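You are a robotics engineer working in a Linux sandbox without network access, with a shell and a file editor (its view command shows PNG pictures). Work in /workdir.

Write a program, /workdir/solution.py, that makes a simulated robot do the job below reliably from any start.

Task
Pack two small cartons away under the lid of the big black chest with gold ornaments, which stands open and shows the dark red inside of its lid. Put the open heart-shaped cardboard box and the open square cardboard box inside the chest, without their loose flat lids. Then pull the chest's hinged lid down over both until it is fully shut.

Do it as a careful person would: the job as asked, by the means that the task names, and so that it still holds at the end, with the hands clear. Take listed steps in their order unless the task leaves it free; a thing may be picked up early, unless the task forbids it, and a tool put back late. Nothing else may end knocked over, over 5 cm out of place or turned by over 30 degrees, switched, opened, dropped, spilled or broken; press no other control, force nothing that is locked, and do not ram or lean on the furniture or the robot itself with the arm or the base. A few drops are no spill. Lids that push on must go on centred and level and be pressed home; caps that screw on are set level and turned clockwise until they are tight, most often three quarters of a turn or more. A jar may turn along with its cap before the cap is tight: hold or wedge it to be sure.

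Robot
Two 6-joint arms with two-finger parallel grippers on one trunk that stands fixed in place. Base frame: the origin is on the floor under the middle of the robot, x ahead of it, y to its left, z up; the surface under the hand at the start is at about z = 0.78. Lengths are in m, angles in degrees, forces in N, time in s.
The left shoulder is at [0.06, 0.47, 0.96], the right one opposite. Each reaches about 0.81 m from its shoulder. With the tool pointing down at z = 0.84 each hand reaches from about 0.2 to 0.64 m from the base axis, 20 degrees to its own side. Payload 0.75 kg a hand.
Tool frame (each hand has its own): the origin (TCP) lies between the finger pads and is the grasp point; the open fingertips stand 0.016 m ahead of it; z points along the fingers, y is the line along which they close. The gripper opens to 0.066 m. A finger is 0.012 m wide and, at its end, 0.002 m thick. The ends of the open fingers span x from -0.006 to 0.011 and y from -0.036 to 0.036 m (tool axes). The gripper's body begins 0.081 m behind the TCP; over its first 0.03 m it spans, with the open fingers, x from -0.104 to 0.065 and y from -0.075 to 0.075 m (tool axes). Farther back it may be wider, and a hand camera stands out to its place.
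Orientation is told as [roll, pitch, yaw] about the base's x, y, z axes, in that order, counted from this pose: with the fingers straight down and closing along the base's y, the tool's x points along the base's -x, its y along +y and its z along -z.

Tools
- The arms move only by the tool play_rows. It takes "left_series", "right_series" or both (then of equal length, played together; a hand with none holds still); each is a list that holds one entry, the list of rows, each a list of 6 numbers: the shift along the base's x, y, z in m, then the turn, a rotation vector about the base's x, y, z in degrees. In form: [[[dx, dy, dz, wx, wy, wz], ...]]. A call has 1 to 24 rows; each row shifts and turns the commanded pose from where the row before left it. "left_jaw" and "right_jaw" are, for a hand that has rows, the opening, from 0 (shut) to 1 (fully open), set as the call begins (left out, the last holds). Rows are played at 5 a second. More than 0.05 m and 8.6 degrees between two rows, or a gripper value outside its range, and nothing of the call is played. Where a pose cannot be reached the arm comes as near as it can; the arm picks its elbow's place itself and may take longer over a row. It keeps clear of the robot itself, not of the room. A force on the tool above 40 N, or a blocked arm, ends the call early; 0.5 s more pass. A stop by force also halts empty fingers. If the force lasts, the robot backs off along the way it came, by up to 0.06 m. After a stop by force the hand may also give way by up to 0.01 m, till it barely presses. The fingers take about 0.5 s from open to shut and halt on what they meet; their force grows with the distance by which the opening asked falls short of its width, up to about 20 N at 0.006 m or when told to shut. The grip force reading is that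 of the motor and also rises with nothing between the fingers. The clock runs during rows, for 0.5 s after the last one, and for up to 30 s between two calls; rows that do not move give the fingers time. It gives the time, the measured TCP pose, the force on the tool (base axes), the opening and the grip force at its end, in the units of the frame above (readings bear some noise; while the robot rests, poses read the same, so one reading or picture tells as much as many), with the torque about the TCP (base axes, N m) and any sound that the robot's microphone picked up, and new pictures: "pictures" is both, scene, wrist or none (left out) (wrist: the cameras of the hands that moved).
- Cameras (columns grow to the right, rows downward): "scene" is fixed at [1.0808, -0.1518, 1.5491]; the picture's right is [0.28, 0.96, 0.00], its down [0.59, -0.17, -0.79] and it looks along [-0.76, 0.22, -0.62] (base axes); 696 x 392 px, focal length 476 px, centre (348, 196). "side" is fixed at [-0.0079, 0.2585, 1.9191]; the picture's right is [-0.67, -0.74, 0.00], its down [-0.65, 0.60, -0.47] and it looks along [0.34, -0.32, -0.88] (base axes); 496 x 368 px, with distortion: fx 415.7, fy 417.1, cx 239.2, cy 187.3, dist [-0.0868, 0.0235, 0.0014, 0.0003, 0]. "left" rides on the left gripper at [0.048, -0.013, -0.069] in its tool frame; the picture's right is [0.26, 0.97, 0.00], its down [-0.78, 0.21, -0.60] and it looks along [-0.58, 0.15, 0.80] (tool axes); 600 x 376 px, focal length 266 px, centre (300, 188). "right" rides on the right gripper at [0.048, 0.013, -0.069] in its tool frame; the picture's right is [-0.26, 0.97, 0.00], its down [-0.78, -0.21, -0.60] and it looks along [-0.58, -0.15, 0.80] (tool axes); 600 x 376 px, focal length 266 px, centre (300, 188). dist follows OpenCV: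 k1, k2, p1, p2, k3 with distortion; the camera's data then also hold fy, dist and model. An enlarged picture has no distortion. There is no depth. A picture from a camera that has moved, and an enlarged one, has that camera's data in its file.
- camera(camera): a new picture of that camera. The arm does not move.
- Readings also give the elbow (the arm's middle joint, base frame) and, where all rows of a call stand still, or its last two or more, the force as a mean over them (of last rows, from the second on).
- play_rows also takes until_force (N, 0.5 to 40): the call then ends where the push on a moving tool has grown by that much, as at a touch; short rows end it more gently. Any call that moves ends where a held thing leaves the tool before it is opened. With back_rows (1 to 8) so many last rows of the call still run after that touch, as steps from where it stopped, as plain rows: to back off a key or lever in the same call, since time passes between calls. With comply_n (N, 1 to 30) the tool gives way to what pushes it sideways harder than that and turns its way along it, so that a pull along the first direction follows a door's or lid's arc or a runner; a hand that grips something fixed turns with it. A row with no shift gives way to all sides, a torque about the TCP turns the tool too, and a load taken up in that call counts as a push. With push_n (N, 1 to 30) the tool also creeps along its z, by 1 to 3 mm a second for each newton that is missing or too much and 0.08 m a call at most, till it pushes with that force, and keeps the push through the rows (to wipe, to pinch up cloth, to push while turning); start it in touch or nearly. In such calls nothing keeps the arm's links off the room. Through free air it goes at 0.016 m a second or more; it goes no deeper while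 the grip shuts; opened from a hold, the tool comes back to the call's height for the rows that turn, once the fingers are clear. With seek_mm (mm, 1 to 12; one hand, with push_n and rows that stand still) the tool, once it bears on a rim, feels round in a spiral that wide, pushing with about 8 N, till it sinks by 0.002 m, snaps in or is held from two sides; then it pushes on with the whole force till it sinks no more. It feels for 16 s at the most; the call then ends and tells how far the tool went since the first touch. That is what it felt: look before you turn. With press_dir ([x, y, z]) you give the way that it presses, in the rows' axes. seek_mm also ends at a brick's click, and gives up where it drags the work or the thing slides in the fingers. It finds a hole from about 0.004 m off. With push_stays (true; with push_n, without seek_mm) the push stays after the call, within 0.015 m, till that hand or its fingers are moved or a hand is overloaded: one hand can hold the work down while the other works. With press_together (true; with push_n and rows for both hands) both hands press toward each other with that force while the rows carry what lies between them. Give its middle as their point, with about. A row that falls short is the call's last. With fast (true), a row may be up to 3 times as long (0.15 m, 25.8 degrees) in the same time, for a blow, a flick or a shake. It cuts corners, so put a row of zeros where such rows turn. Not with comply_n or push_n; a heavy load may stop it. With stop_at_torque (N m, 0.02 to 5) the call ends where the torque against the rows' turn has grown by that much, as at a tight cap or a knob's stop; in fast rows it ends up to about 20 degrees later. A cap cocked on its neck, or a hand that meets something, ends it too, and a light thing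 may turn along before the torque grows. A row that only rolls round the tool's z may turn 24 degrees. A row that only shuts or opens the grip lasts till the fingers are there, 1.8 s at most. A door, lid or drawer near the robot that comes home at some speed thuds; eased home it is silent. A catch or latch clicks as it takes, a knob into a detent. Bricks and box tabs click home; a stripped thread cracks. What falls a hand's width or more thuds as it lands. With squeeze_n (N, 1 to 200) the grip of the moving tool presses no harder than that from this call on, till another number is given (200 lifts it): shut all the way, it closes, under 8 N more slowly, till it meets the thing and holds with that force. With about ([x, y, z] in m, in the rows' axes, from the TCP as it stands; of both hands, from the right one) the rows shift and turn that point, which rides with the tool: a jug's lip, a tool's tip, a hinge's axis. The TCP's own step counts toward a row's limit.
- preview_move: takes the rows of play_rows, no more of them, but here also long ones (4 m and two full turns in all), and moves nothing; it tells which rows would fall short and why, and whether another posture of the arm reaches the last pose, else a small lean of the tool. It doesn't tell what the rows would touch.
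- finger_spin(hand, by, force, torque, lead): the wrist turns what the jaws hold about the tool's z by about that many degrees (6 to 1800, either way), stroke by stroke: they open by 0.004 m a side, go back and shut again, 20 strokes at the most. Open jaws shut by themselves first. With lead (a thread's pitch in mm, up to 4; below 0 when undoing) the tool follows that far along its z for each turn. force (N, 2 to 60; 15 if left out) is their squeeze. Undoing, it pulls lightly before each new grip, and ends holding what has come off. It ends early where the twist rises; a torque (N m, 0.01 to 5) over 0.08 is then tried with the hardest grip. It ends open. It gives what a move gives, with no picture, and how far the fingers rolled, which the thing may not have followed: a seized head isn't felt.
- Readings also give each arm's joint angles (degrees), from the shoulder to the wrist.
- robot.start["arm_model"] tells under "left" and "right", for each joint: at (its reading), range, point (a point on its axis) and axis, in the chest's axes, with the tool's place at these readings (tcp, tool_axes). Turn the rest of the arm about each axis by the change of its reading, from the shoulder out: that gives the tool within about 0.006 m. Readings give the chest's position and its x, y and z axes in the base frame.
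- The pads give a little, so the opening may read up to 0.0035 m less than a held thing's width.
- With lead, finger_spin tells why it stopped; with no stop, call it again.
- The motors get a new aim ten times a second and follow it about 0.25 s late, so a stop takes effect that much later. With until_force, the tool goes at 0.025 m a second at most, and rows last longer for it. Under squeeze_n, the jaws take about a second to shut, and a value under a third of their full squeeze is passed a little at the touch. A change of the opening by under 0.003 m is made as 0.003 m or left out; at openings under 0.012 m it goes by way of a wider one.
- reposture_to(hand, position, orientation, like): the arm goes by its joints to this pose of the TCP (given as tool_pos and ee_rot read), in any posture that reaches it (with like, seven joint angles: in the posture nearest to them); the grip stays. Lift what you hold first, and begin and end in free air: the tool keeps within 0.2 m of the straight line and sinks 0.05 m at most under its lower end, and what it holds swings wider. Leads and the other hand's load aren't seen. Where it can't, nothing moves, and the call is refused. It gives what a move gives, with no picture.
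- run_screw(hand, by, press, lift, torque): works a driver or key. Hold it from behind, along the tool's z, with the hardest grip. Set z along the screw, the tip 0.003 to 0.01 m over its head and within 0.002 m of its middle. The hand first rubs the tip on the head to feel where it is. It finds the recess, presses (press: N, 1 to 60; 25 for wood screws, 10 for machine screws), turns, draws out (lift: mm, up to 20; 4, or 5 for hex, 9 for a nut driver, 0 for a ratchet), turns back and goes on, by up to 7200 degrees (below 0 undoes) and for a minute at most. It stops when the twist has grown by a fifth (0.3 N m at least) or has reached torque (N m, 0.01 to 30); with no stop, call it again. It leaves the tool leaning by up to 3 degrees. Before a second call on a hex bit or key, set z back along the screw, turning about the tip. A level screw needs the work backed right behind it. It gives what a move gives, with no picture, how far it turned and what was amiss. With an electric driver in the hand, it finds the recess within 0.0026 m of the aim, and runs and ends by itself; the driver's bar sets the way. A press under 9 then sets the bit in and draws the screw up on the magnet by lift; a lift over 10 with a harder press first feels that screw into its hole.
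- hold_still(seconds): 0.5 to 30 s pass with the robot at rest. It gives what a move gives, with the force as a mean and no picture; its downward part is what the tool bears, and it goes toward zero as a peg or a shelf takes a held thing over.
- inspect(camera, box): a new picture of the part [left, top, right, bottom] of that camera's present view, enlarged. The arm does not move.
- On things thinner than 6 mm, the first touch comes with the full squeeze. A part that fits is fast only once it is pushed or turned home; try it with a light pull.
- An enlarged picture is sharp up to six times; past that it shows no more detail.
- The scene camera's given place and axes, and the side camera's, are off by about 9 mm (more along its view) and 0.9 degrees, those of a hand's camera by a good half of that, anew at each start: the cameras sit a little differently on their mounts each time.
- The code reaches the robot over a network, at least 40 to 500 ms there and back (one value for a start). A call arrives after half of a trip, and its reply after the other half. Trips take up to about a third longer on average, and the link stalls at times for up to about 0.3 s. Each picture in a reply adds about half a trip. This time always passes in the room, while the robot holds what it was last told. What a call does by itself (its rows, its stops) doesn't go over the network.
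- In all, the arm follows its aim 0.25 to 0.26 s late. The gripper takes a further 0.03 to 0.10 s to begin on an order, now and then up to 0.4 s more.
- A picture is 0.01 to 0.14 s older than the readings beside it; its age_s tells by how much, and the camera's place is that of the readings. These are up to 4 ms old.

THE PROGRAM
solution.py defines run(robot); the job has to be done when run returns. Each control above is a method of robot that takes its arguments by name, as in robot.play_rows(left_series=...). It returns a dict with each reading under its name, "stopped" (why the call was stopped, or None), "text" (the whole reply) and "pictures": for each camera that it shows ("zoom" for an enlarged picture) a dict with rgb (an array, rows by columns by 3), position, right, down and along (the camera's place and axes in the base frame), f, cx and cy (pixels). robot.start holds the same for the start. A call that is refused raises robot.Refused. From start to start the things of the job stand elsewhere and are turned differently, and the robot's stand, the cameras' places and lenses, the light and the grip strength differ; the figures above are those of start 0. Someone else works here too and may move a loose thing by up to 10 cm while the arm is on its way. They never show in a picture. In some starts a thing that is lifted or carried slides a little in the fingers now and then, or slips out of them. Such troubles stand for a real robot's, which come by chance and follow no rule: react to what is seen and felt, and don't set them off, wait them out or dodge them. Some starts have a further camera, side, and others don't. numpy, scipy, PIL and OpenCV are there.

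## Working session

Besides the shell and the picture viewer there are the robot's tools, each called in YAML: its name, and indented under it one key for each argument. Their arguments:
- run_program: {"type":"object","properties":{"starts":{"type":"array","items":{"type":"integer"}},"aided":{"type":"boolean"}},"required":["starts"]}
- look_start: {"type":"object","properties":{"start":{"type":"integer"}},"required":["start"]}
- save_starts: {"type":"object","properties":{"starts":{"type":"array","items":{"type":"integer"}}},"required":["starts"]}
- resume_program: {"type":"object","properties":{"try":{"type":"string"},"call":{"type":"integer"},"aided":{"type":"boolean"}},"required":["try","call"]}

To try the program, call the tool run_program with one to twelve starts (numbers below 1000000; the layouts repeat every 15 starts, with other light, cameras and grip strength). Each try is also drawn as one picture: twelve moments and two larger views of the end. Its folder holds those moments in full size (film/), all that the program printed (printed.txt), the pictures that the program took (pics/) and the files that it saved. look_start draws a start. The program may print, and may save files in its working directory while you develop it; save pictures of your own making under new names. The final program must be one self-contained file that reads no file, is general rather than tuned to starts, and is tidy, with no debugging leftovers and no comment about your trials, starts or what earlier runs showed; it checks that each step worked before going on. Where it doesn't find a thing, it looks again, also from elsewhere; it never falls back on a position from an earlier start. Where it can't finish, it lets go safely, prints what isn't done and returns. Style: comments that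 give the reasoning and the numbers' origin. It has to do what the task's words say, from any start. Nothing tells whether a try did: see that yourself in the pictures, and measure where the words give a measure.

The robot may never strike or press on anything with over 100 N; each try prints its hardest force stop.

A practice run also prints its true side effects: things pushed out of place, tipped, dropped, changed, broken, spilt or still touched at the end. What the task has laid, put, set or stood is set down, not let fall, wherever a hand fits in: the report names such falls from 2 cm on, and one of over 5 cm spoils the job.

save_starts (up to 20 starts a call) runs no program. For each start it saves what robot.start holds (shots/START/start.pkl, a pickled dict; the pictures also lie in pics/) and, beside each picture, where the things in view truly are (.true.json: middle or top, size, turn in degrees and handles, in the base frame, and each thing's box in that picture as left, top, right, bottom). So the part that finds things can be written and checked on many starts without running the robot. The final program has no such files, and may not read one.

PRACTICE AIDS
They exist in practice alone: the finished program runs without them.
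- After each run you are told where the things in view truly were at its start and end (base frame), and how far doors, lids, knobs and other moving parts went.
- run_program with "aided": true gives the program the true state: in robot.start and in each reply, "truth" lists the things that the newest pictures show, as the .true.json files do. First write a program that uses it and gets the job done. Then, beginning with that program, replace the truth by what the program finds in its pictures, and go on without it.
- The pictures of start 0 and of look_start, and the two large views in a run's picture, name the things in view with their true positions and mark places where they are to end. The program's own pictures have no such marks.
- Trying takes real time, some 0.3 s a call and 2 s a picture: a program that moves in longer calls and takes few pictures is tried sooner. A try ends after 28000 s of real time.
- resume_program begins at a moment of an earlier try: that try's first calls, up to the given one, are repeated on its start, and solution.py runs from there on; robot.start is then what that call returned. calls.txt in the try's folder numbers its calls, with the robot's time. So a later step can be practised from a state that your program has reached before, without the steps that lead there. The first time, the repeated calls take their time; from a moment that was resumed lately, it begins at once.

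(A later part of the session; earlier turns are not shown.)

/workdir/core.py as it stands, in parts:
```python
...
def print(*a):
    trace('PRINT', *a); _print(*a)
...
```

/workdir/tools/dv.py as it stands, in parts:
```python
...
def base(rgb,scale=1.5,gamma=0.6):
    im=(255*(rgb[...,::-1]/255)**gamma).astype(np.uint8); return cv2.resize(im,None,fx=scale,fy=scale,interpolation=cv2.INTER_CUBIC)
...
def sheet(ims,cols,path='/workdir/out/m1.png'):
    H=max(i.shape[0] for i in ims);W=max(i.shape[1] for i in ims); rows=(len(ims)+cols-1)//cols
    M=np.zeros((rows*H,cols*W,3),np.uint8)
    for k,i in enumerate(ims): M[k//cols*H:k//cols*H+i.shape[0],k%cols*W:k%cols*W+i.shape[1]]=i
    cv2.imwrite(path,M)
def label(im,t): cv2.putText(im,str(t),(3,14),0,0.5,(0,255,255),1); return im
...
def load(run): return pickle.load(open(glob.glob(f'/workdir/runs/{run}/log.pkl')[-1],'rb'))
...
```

```bash
cd /workdir && grep -v "  carton" runs/013_start33/trace.txt
```

```text
[2] spot chest (0.786 0.987) (0.430 1.000) (0.785 0.987) (0.784 0.987)
[2] track chest 0.747 0.722
[2] plan left 0.008 [ 0.019 -0.017  0.026] 6.000
[2] travel right [ 0.28 -0.45  1.12] 10 0.289 0.030
[3] travel left [0.32 0.08 1.13] 7 0.196 0.030
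[4] track chest 0.826 0.823
[4] plan left 0.008 [ 0.019 -0.017  0.026] 6.000
[4] travel left [0.386 0.214 0.916] 15 0.077 0.030
[8] shift [5.69 2.59 0.  ] 1.819 0.010
[11] shift [0.176 0.901 0.   ] 0.310 0.010
[14] at grip [ 0.573 -0.16   0.016] [ 0.042  0.054 -0.213]
[18] load [-0.614  0.097 -0.767] [-0.49  0.09  2.89] 0.816 0.654 0.001
[18] load [-0.017 -0.018  0.068] [ 0.045 -0.067  0.008] 0.819 0.654 0.001
[18] travel left [0.22 0.02 1.1 ] 21 0.062 0.030
[19] track chest 0.826 0.456
[19] load [-0.   -0.06  3.38] [0.05 1.01 0.06] 0.794 0.654 0.001
[19] load [-0.002 -0.009 -0.042] [-0.057 -0.124  0.003] 0.794 0.654 0.001
[19] placing 0.009 [-0.033  0.048  0.006] 30.000
[19] travel left [0.41  0.038 0.96 ] 12 0.050 0.030
[20] load [-0.003 -0.03  -0.129] [-0.069 -0.262 -0.051] 0.787 0.654 0.001
[20] load [-0.    -0.001 -0.002] [-0.003 -0.003  0.   ] 0.787 0.654 0.001
[20] track chest 0.863 0.203
[24] load [0.001 0.029 0.222] [ 0.124  0.227 -0.051] 0.793 0.654 0.001
[24] load [-0.    -0.     0.003] [ 0.002 -0.003 -0.   ] 0.793 0.654 0.001
[24] track chest 0.711 0.139
[29] load [ 0.086  0.041 -0.312] [-0.118 -0.021 -0.006] 0.842 0.654 0.001
[29] load [-0.001 -0.001  0.002] [0.001 0.    0.002] 0.842 0.654 0.001
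[31] at floor [ 0.744 -0.17  -0.397] [ 0.141 -0.204  0.144]
[38] track chest 0.717 0.203
[38] PRINT The heart-shaped box stands in the chest.
[38] plan right 0.010 [0.    0.035 0.033] 0.000
[38] travel left [0.28 0.45 1.12] 18 0.052 0.030
[39] travel right [ 0.32 -0.11  1.12] 12 0.190 0.030
[40] track chest 0.808 0.620
[40] plan right 0.010 [0.    0.035 0.033] 0.000
[40] travel right [ 0.372 -0.243  0.923] 8 0.093 0.030
[44] shift [-1.49 -0.16  0.  ] -0.509 0.011
[47] PRINT Trying again: the square box is no longer where it was.
[53] travel right [ 0.35 -0.31  1.08] 6 0.119 0.030
[54] track chest 0.719 0.127
[54] plan right 0.010 [0.    0.035 0.033] 0.000
[54] travel right [ 0.32 -0.1   1.12] 7 0.168 0.030
[55] track chest 0.801 0.646
[55] plan right 0.010 [0.    0.035 0.033] 0.000
[55] travel right [ 0.305 -0.169  0.923] 7 0.056 0.030
[60] shift [-1.08 -1.01  0.  ] -0.659 0.012
[63] shift [0.339 0.051 0.   ] -0.322 0.012
[66] at grip [ 0.699 -0.986  0.861] [-0.353  0.008 -0.08 ]
[70] load [-0.03 -1.37 -1.52] [-0.036 -0.443 -0.252] 0.801 0.292 0.001
[70] load [-0.002 -0.007  0.008] [0.001 0.001 0.002] 0.801 0.292 0.001
[70] travel right [ 0.38 -0.19  1.12] 10 0.026 0.022
[71] track chest 0.794 0.608
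[71] load [-0.074 -0.099  0.32 ] [0.098 0.038 0.049] 0.810 0.292 0.001
[71] load [-0.001 -0.002  0.007] [0.003 0.    0.001] 0.810 0.292 0.001
[71] placing 0.010 [ 0.027 -0.036  0.006] 75.000
[71] travel right [ 0.411 -0.031  0.963] 8 0.035 0.030
[72] load [ 0.036  0.194 -0.574] [-0.23   0.181  0.05 ] 0.744 0.292 0.001
[72] load [ 0.001  0.004 -0.009] [-0.004 -0.001 -0.001] 0.744 0.292 0.001
[72] track chest 0.801 0.190
[75] load [ 0.016  0.018 -0.063] [-0.032  0.024  0.006] 0.753 0.292 0.001
[75] load [-0.    -0.     0.003] [ 0.002  0.001 -0.   ] 0.753 0.292 0.001
[75] track chest 0.709 0.139
[81] load [ 0.102  0.092 -0.13 ] [-0.091 -0.102 -0.183] 0.917 0.292 0.001
[81] load [ 0.     0.001 -0.001] [-0.001  0.001 -0.   ] 0.917 0.292 0.001
[83] at floor [-0.65  0.5  -1.77] [-0.198  0.041  0.042]
[90] track chest 0.817 0.139
[90] PRINT The square box stands in the chest.
[90] travel right [ 0.32 -0.1   1.12] 8 0.065 0.030
[91] track chest 0.800 0.620
[91] travel right [ 0.5  -0.21  1.03] 34 0.083 0.030
[93] travel right [ 0.56 -0.19  1.02] 5 0.070 0.030
[94] track chest 0.671 0.747
[98] track chest 0.623 0.392
[103] lid 90.000 [-4.45 -1.05 18.81] [ 0.57 -2.03 -0.52]
[105] lid 80.000 [-0.52 -0.8  -2.62] [ 0.127  0.187 -0.346]
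[106] lid 70.000 [ 0.06 -0.04 -2.54] [ 0.092  0.013 -0.455]
[108] lid 60.000 [-0.62  0.62 -1.01] [-0.224 -0.283 -0.445]
[110] lid 50.000 [ 1.78 -0.14 -0.46] [-0.331  0.021 -0.636]
[111] lid 40.000 [ 1.53  0.43 -0.55] [ 0.143 -0.474 -0.976]
[113] lid 30.000 [ 0.774  0.301 -0.505] [ 0.173 -0.065 -0.699]
[115] lid 20.000 [ 0.42  1.04 -0.78] [-0.199 -0.057 -0.502]
[116] lid 10.000 [0.579 0.756 0.992] [ 0.524  0.238 -0.616]
[119] lid out 0.030 [ 1.04  1.1  -2.21] [ 0.121  0.249 -0.356]
[120] lid out 0.020 [ 2.46 -2.2   0.59] [ 0.22   0.148 -0.353]
[122] lid out 0.010 [-0.008 -0.294 -0.307] [ 0.026 -0.136  0.253]
[123] HEARD heard: thud
[123] lid out 0.003 [-1.43 -0.69 -3.91] [-0.669  0.469 -0.064]
[125] lid out -0.004 [ 0.451  0.408 -0.507] [-0.378 -0.036 -0.049]
[126] lid out -0.012 [-0.287 -0.391 -0.307] [ 0.12  -0.144 -0.047]
[131] travel right [ 0.31 -0.11  1.11] 17 0.068 0.030
[132] travel right [ 0.27 -0.04  1.11] 6 0.170 0.030
[133] travel right [ 0.28 -0.45  1.12] 14 0.177 0.030
```

View /workdir/runs/013_start33/film.png

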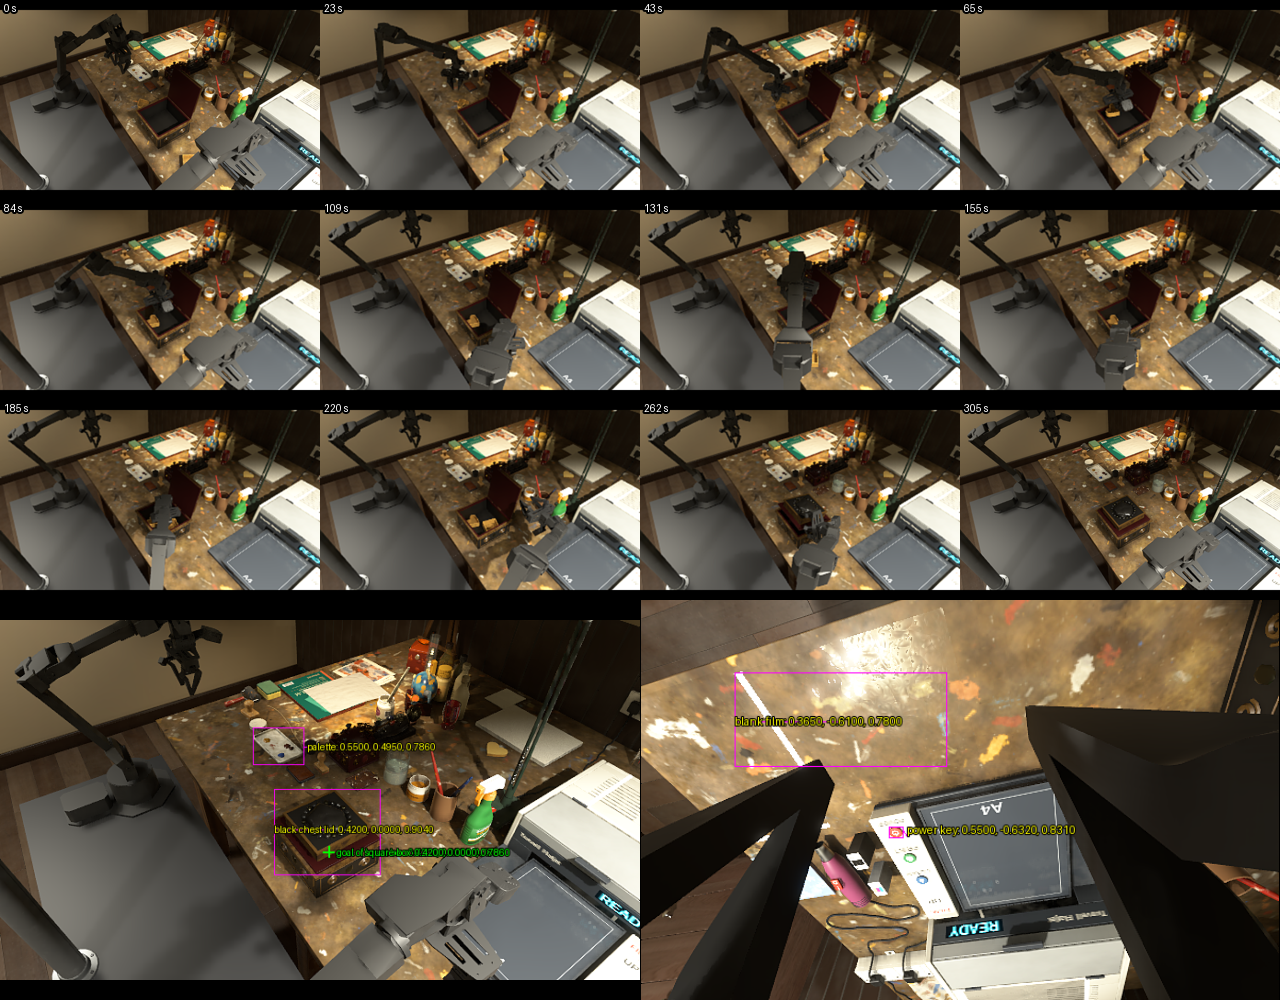

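```bash
cd /workdir && rm -f out/m1.png && python - <<'E'
import sys; sys.path.insert(0,'tools')
from dv import *
L=load('013_start33')
ims=[]
for i in range(91,len(L)):
    for h,p in L[i][2].get('pictures',{}).items():
        if h=='right': ims.append(label(base(p['rgb'],0.85,0.5),i))
print(len(ims)); sheet(ims,4)
E
```

```text
15
```

View /workdir/out/m1.png

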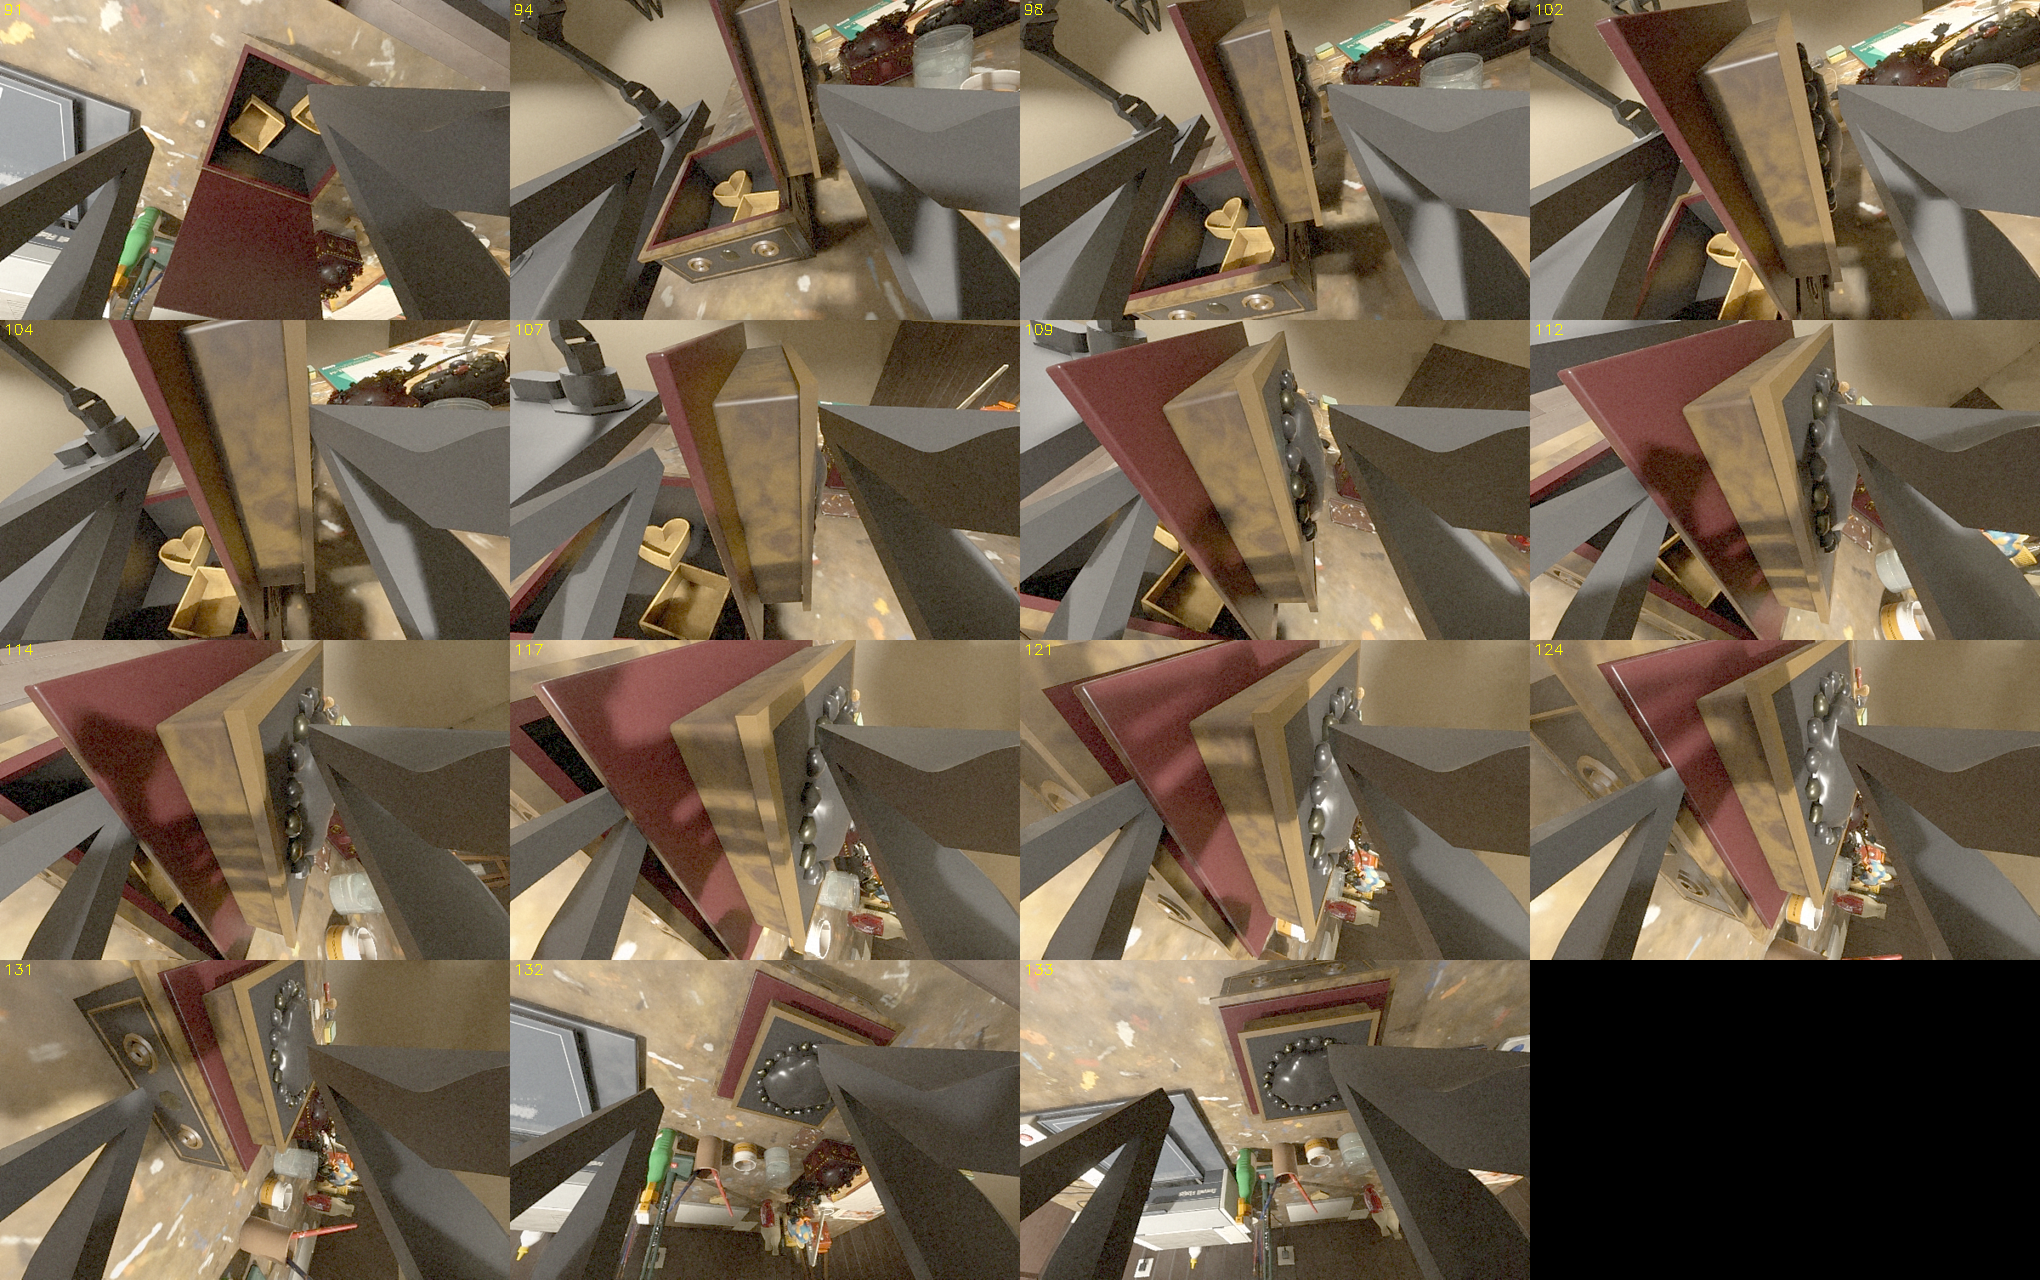

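run_program:
  starts: [34,35,42,30]

```text
start 34: the program ran to its end; ended at 236 s after 118 calls; force stops 0; side effects: none; picture: runs/014_start34/film.png
truly, at the start (base frame, m): heart box middle [0.481, 0.249, 0.794], turned 164.0 degrees; black chest top [0.47, -0.05, 0.786], turned -90.0 degrees; square box middle [0.439, -0.335, 0.797], turned -80.0 degrees; black chest lid middle [0.608, -0.05, 0.973], turned to 100.0 degrees (shut 0.0, open 100.0); black chest middle [0.47, -0.05, 0.83], turned -90.0 degrees
truly, at the end (base frame, m): heart box middle [0.458, 0.0, 0.8], turned -150.0 degrees; black chest top [0.47, -0.05, 0.786], turned -90.0 degrees; square box middle [0.498, -0.084, 0.803], turned -15.0 degrees; black chest lid middle [0.47, -0.05, 0.904], turned to -0.0 degrees (shut 0.0, open 100.0); blank film middle [0.415, -0.66, 0.78], its own corners [[0.52, -0.512, 0.78], [0.31, -0.512, 0.78], [0.31, -0.808, 0.78], [0.52, -0.809, 0.78]], 100% lying open
truly, parts that move: black chest lid turns from 0 (shut) to 100 (open) degrees: 100 at the start, -0 to 100 on the way, -0 at the end; plant spray bottle trigger turns from 0 (shut) to 20 (open) degrees: -0 at the start, -0 to -0 on the way, -0 at the end; printer tray slides from 0 (shut) to 348 (open) mm: 0 at the start, 0 to 0 on the way, 0 at the end; lamp switch turns from -11 (shut) to 11 (open) degrees: 11 at the start, 11 to 11 on the way, 11 at the end; print head slides from 0 (shut) to 210 (open) mm: 0 at the start, 0 to 0 on the way, 0 at the end; printer lid turns from 0 (shut) to 105 (open) degrees: -0 at the start, -0 to -0 on the way, -0 at the end; lamp arm turns from 0 (shut) to 80 (open) degrees: 0 at the start, 0 to 0 on the way, 0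 at the end
The heart-shaped box stands in the chest.
The square box stands in the chest.

start 35: the program ran to its end; ended at 268 s after 136 calls; force stops 0; side effects: gilt chest was pushed out of place; picture: runs/014_start35/film.png
truly, at the start (base frame, m): heart box middle [0.48, 0.283, 0.794], turned 126.0 degrees; black chest top [0.42, 0.1, 0.786], turned -90.0 degrees; square box middle [0.321, -0.155, 0.797], turned 28.0 degrees; black chest lid middle [0.558, 0.1, 0.973], turned to 100.0 degrees (shut 0.0, open 100.0); blank film middle [0.365, -0.51, 0.78], its own corners [[0.47, -0.362, 0.78], [0.26, -0.362, 0.78], [0.26, -0.658, 0.78], [0.47, -0.659, 0.78]], 100% lying open; black chest middle [0.42, 0.1, 0.83], turned -90.0 degrees; power key middle [0.55, -0.532, 0.831], slid to -0.0 (shut 0.0, open 0.002)
truly, at the end (base frame, m): heart box middle [0.315, 0.172, 0.8], turned 34.0 degrees; black chest top [0.353, 0.131, 0.786], turned -86.0 degrees; square box middle [0.375, 0.083, 0.803], turned -86.0 degrees; black chest lid middle [0.353, 0.131, 0.904], turned to -0.0 degrees (shut 0.0, open 100.0); blank film middle [0.365, -0.51, 0.78], its own corners [[0.47, -0.362, 0.78], [0.26, -0.362, 0.78], [0.26, -0.658, 0.78], [0.47, -0.659, 0.78]], 100% lying open; power key middle [0.55, -0.532, 0.831], slid to -0.0 (shut 0.0, open 0.002); ink pad middle [0.54, 0.425, 0.787], turned -90.0 degrees; black chest middle [0.353, 0.131, 0.83], turned -86.0 degrees
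truly, parts that move: black chest lid turns from 0 (shut) to 100 (open) degrees: 100 at the start, -0 to 100 on the way, -0 at the end; power key slides from 0 (shut) to 2 (open) mm: -0 at the start, -0 to -0 on the way, -0 at the end; plant spray bottle trigger turns from 0 (shut) to 20 (open) degrees: -0 at the start, -0 to -0 on the way, -0 at the end; printer tray slides from 0 (shut) to 348 (open) mm: 0 at the start, 0 to 0 on the way, 0 at the end; print key slides from 0 (shut) to 2 (open) mm: -0 at the start, -0 to -0 on the way, -0 at the end
Trying again: the heart-shaped box is no longer where it was.
The heart-shaped box stands in the chest.
The square box stands in the chest.

start 42: the program ran to its end; ended at 250 s after 121 calls; force stops 0; side effects: none; picture: runs/014_start42/film.png
truly, at the start (base frame, m): heart box middle [0.415, 0.301, 0.794], turned -149.0 degrees; black chest top [0.47, 0.05, 0.786], turned -90.0 degrees; square box middle [0.521, -0.177, 0.797], turned -54.0 degrees; black chest lid middle [0.608, 0.05, 0.973], turned to 100.0 degrees (shut 0.0, open 100.0); blank film middle [0.415, -0.56, 0.78], its own corners [[0.52, -0.412, 0.78], [0.31, -0.412, 0.78], [0.31, -0.708, 0.78], [0.52, -0.709, 0.78]], 100% lying open; black chest middle [0.47, 0.05, 0.83], turned -90.0 degrees
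truly, at the end (base frame, m): heart box middle [0.486, 0.071, 0.8], turned -99.0 degrees; square box middle [0.487, -0.016, 0.803], turned -100.0 degrees; black chest lid middle [0.491, 0.02, 0.904], turned to -0.0 degrees (shut 0.0, open 100.0); blank film middle [0.415, -0.56, 0.78], its own corners [[0.52, -0.412, 0.78], [0.31, -0.412, 0.78], [0.31, -0.708, 0.78], [0.52, -0.709, 0.78]], 100% lying open
truly, parts that move: black chest lid turns from 0 (shut) to 100 (open) degrees: 100 at the start, -0 to 100 on the way, -0 at the end; printer tray slides from 0 (shut) to 348 (open) mm: 0 at the start, 0 to 0 on the way, 0 at the end; power key slides from 0 (shut) to 2 (open) mm: -0 at the start, -0 to -0 on the way, -0 at the end; plant spray bottle trigger turns from 0 (shut) to 20 (open) degrees: -0 at the start, -0 to -0 on the way, -0 at the end
The heart-shaped box stands in the chest.
The square box stands in the chest.

start 30: the program ran to its end; ended at 97 s after 35 calls; force stops 0; side effects: heart box was dropped, not set down; heart box was let fall 25 cm into its place; picture: runs/014_start30/film.png
truly, at the start (base frame, m): heart box middle [0.373, 0.155, 0.794], turned 76.0 degrees; black chest top [0.42, -0.05, 0.786], turned -90.0 degrees; square box middle [0.482, -0.262, 0.797], turned 107.0 degrees; black chest lid middle [0.558, -0.05, 0.973], turned to 100.0 degrees (shut 0.0, open 100.0); black chest middle [0.42, -0.05, 0.83], turned -90.0 degrees
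truly, at the end (base frame, m): heart box middle [0.332, 0.182, 0.803], turned -131.0 degrees; square box middle [0.482, -0.262, 0.797], turned 107.0 degrees; black chest lid middle [0.558, -0.05, 0.973], turned to 100.0 degrees (shut 0.0, open 100.0); black chest middle [0.42, -0.05, 0.83], turned -90.0 degrees; blank film middle [0.365, -0.66, 0.78], its own corners [[0.47, -0.512, 0.78], [0.26, -0.512, 0.78], [0.26, -0.808, 0.78], [0.47, -0.809, 0.78]], 100% lying open; ink pad middle [0.54, 0.275, 0.787], turned -90.0 degrees
truly, parts that move: black chest lid turns from 0 (shut) to 100 (open) degrees: 100 at the start, 100 to 100 on the way, 100 at the end
Trying again: the chest is not seen.
Trying again: the chest is not seen.
Trying again: the chest is not seen.
Trying again: the chest is not seen.
Trying again: the chest is not seen.
Trying again: a move was stopped (stopped in row 7 (left hand): the held thing left the tool; the commanded pose is now the measured one).
Not done: the heart-shaped box could not be packed.
```

```bash
cd /workdir && grep -v "  carton" runs/014_start35/trace.txt | grep -vE "load \[ ?-?0\.[0-9]* +-?0\.[0-9]* +-?0\.[0-9]* *\]" 
```

```text
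[2] spot chest (0.799 0.759) (0.563 0.810) (0.319 0.886) (0.812 0.759)
[2] track chest 0.765 0.962
[2] plan left 0.006 [-0.019 -0.017  0.026] 0.000
[2] travel right [ 0.28 -0.45  1.12] 10 0.331 0.030
[3] travel left [0.31 0.18 1.12] 6 0.196 0.030
[4] track chest 0.834 0.759
[4] plan left 0.008 [ 0.019 -0.017  0.026] 6.000
[4] travel left [0.468 0.308 0.916] 11 0.033 0.030
[9] shift [10.19 -7.66  0.  ] 2.442 0.003
[12] PRINT Trying again: the heart-shaped box is no longer where it was.
[18] travel left [0.42 0.3  1.08] 5 0.057 0.030
[19] track chest 0.766 0.114
[19] plan left 0.008 [-0.019 -0.017  0.026] 12.000
[19] travel left [0.31 0.18 1.12] 6 0.109 0.030
[20] track chest 0.821 0.759
[20] plan left 0.008 [ 0.019 -0.017  0.026] 6.000
[20] travel left [0.402 0.318 0.916] 9 0.063 0.030
[24] shift [ 8.38 -3.48  0.  ] 2.269 0.011
[27] shift [0.626 0.273 0.   ] 0.111 0.011
[30] at grip [ 0.532 -0.912  0.723] [ 0.419 -0.198 -0.119]
[34] load [-0.71  0.28 -1.15] [-0.24 -0.42  3.11] 0.807 0.538 0.001
[34] travel left [0.25 0.09 1.12] 15 0.040 0.030
[35] track chest 0.721 0.405
[35] load [-0.87 -0.05 10.34] [ 0.09  2.03 -0.04] 0.800 0.635 0.001
[35] placing 0.009 [-0.033  0.048  0.006] 30.000
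[35] travel left [0.412 0.145 0.966] 12 0.052 0.030
[36] track chest 0.826 0.253
[40] track chest 0.750 0.101
[48] at floor [-0.18 -1.42 -0.42] [-0.264  0.465 -0.212]
[55] track chest 0.746 0.165
[55] PRINT The heart-shaped box stands in the chest.
[55] plan right 0.000 [ 0.    -0.035  0.033] 12.000
[55] travel left [0.28 0.45 1.12] 18 0.056 0.030
[56] travel right [ 0.3  -0.02  1.09] 15 0.201 0.030
[57] track chest 0.761 0.772
[57] plan right 0.000 [ 0.    -0.035  0.033] 12.000
[57] travel right [ 0.343 -0.186  0.923] 9 0.093 0.030
[61] shift [-6.36  0.91  0.  ] 1.317 0.010
[64] shift [ 1.19 -0.82  0.  ] -0.024 0.010
[67] at grip [ 0.488 -0.138 -0.031] [ 0.039 -0.086 -0.056]
[71] travel right [0.2  0.04 1.06] 12 0.035 0.030
[72] track chest 0.904 0.506
[72] placing 0.001 [ 0.015 -0.048  0.006] -90.000
[72] travel right [0.404 0.05  0.964] 24 0.050 0.030
[74] track chest 0.789 0.177
[77] track chest 0.892 0.127
[84] at floor [-0.95 -0.45 -1.63] [-0.39   0.295  0.198]
[91] track chest 0.777 0.152
[91] PRINT The square box stands in the chest.
[91] travel right [ 0.28 -0.45  1.12] 19 0.054 0.030
[92] travel left [0.31 0.18 1.12] 10 0.197 0.030
[93] track chest 0.829 0.823
[93] travel left [0.5  0.3  1.03] 33 0.084 0.030
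[95] travel left [0.57 0.28 1.02] 5 0.070 0.030
[96] track chest 0.539 0.342
[100] track chest 0.463 0.316
[105] lid 90.000 [-6.77 -0.65 18.45] [ 0.42 -2.22 -0.24]
[107] lid 80.000 [-0.43  0.77 -1.48] [1.08 0.07 0.58]
[108] lid 70.000 [ 1.34  0.   -1.61] [0.921 0.207 0.731]
[110] lid 60.000 [-0.52  0.09 -1.68] [ 0.668  0.296 -0.192]
[112] lid 50.000 [ 1.1  -0.12  0.97] [ 0.783 -0.211  0.415]
[113] lid 40.000 [ 2.27  0.09 -1.92] [0.775 0.301 0.386]
[115] lid 30.000 [ 0.43  0.93 -1.87] [0.689 0.306 0.629]
[117] lid 20.000 [-1.01 -0.87 -0.65] [0.719 0.225 0.014]
[118] lid 10.000 [ 0.85 -1.56 -0.67] [0.485 0.021 0.564]
[121] lid out 0.030 [-0.6   0.51 -6.97] [ 1.78  0.23 -0.17]
[122] lid out 0.020 [ 0.99  8.71 -8.27] [1.35 1.12 0.46]
[124] lid out 0.010 [ 1.18  5.01 -7.67] [0.955 0.824 0.346]
[125] lid out 0.003 [-0.56  1.41 -7.07] [0.671 0.334 0.033]
[127] lid out -0.004 [-0.9   3.61 -6.57] [ 0.777  0.235 -0.068]
[128] lid out -0.012 [-2.33  4.31 -6.87] [ 1.19 -0.06 -0.27]
[133] travel left [0.33 0.17 1.14] 17 0.065 0.030
[134] HEARD heard: thud
[134] travel left [0.31 0.11 1.14] 6 0.194 0.030
[135] travel left [0.28 0.45 1.12] 12 0.192 0.030
```

View /workdir/runs/014_start35/film.png

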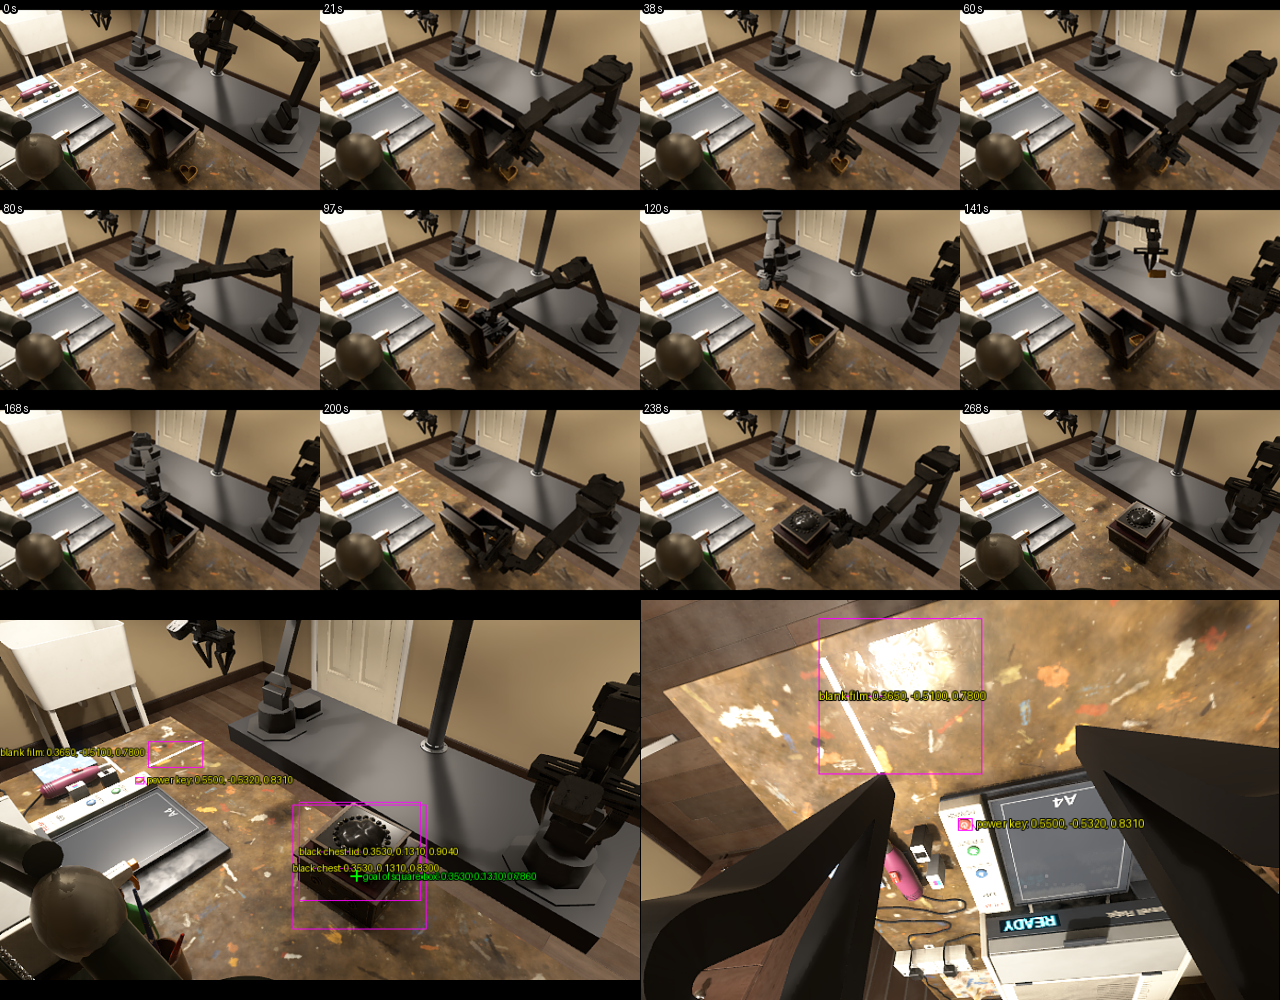

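```bash
cd /workdir && cat > tools/pics.py <<'E'
"""pics.py RUN from to [scale] [cols] : wrist pictures of these calls"""
from dv import *
L=load(sys.argv[1]); a,b=int(sys.argv[2]),int(sys.argv[3]); sc=float(sys.argv[4]) if len(sys.argv)>4 else 0.7
ims=[label(base(p['rgb'],sc,0.55),f'{i} {h[0]}') for i in range(a,min(b+1,len(L))) for h,p in L[i][2].get('pictures',{}).items() if h in('left','right')]
import os
if os.path.exists('/workdir/out/m1.png'): os.remove('/workdir/out/m1.png')
sheet(ims,int(sys.argv[5]) if len(sys.argv)>5 else 4)
E
cat > tools/calls.py <<'E'
from dv import *
L=load(sys.argv[1]); a,b=int(sys.argv[2]),int(sys.argv[3])
for i in range(a,min(b+1,len(L))):
    n,k,o=L[i]; hs=[h for h in('left','right') if h+'_series' in k] or ['left']; h=hs[0]
    print(i,h[0],len(k.get(h+'_series',[[]])[0]),o['time'],o[h+'_tool_pos'],o[h+'_ee_rot'],o[h+'_contact_force'],o[h+'_gripper_width'],o[h+'_joint angles'] if 'q' in sys.argv else '')
E
python tools/pics.py 014_start35 93 135; python tools/calls.py 014_start35 115 135 q
```

```text
115 l 11 224.3 [0.4059, 0.176, 0.9905] [-72.0, 34.0, 2.9] [15.9, -2.6, -7.7] 0.0661 [15.4, 17.9, 0.0, 110.3, 83.0, 74.7, -0.9]
116 l 1 225.1 [0.4058, 0.176, 0.9905] [-72.0, 33.9, 2.9] [14.9, -2.1, -7.6] 0.0661 [15.4, 17.9, 0.0, 110.3, 83.0, 74.7, -1.0]
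117 l 11 227.9 [0.3906, 0.1748, 0.9683] [-66.8, 24.1, 3.9] [15.2, -2.1, -6.3] 0.0661 [17.4, 15.5, 0.0, 114.6, 80.3, 68.2, -10.2]
118 l 9 230.3 [0.3759, 0.1756, 0.9447] [-66.5, 14.3, 3.7] [14.8, -0.4, -8.3] 0.0661 [18.8, 14.3, 0.0, 121.2, 84.5, 62.7, -25.4]
119 l 1 231.1 [0.3758, 0.1756, 0.9447] [-66.5, 14.1, 3.7] [14.0, -1.3, -9.2] 0.0661 [18.8, 14.3, 0.0, 121.3, 84.5, 62.7, -25.6]
120 l 24 236.6 [0.369, 0.1735, 0.9294] [-67.1, 5.8, 4.1] [11.1, -0.2, -6.6] 0.0661 [20.3, 14.1, 0.0, 125.9, 91.0, 58.8, -39.5]
121 l 6 238.4 [0.3688, 0.1736, 0.9295] [-67.7, 4.1, 4.7] [10.7, 3.1, -0.4] 0.0655 [20.5, 13.8, 0.0, 126.9, 93.0, 58.3, -42.4]
122 l 8 240.6 [0.3673, 0.1754, 0.9288] [-67.3, 3.2, 4.1] [12.8, -12.6, 2.8] 0.0644 [20.3, 13.5, 0.0, 127.1, 92.3, 58.2, -43.1]
123 l 1 241.3 [0.3672, 0.1756, 0.9288] [-67.3, 3.2, 4.1] [10.9, -11.8, 3.9] 0.0644 [20.3, 13.5, 0.0, 127.1, 92.3, 58.2, -43.2]
124 l 12 244.5 [0.3672, 0.1891, 0.9282] [-66.9, 3.5, 4.2] [6.5, -13.8, 10.5] 0.0636 [18.0, 12.9, 0.0, 128.0, 90.3, 59.4, -42.8]
125 l 9 246.9 [0.369, 0.1997, 0.9276] [-66.6, 4.0, 4.5] [2.1, -15.8, 18.1] 0.0624 [16.2, 12.6, 0.0, 128.4, 88.8, 60.4, -42.4]
126 l 1 247.7 [0.369, 0.2, 0.9276] [-66.6, 4.0, 4.5] [2.9, -14.9, 18.0] 0.0624 [16.1, 12.6, 0.0, 128.4, 88.8, 60.4, -42.4]
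127 l 7 249.7 [0.3694, 0.2045, 0.9271] [-66.7, 4.1, 4.6] [1.9, -15.8, 26.7] 0.0616 [15.3, 12.6, 0.0, 128.6, 88.3, 60.9, -42.5]
128 l 8 251.9 [0.3709, 0.2118, 0.9274] [-67.1, 4.4, 4.8] [7.7, -21.9, 31.0] 0.0622 [13.9, 12.6, 0.0, 128.9, 87.9, 62.0, -42.9]
129 l 3 253.1 [0.372, 0.2266, 0.9272] [-66.5, 3.8, 5.0] [10.1, -19.0, 25.7] 0.0619 [11.4, 11.9, 0.0, 129.5, 85.8, 62.9, -43.2]
130 l 5 254.7 [0.3679, 0.2516, 0.9271] [-63.8, 3.7, 4.1] [13.4, -12.5, 7.3] 0.0636 [7.4, 10.0, 0.0, 130.1, 79.3, 64.3, -41.3]
131 l 5 256.3 [0.3643, 0.274, 0.9339] [-63.5, 7.4, 4.8] [6.7, -2.0, -11.4] 0.0661 [3.2, 8.6, 0.0, 130.2, 74.9, 67.9, -36.6]
132 l 5 257.9 [0.3668, 0.275, 0.9556] [-66.2, 5.9, 4.3] [0.0, -1.3, -12.6] 0.0661 [2.3, 6.5, 0.0, 129.4, 75.6, 70.6, -36.2]
133 l 1 258.7 [0.367, 0.275, 0.956] [-66.2, 5.9, 4.3] [-0.3, -1.8, -11.3] 0.0661 [2.3, 6.5, 0.0, 129.4, 75.6, 70.6, -36.2]
134 l 18 263.0 [0.3238, 0.1759, 1.1371] [-4.1, 2.9, -26.8] [-11.8, 13.2, -11.4] 0.0661 [45.7, 10.7, 0.0, 61.3, 5.1, 109.4, 20.6]
135 l 7 265.0 [0.301, 0.1206, 1.1371] [-1.6, 3.8, 2.8] [-12.3, 16.8, -14.5] 0.0661 [53.5, 17.5, 0.0, 51.4, 4.4, 111.8, 57.9]
```

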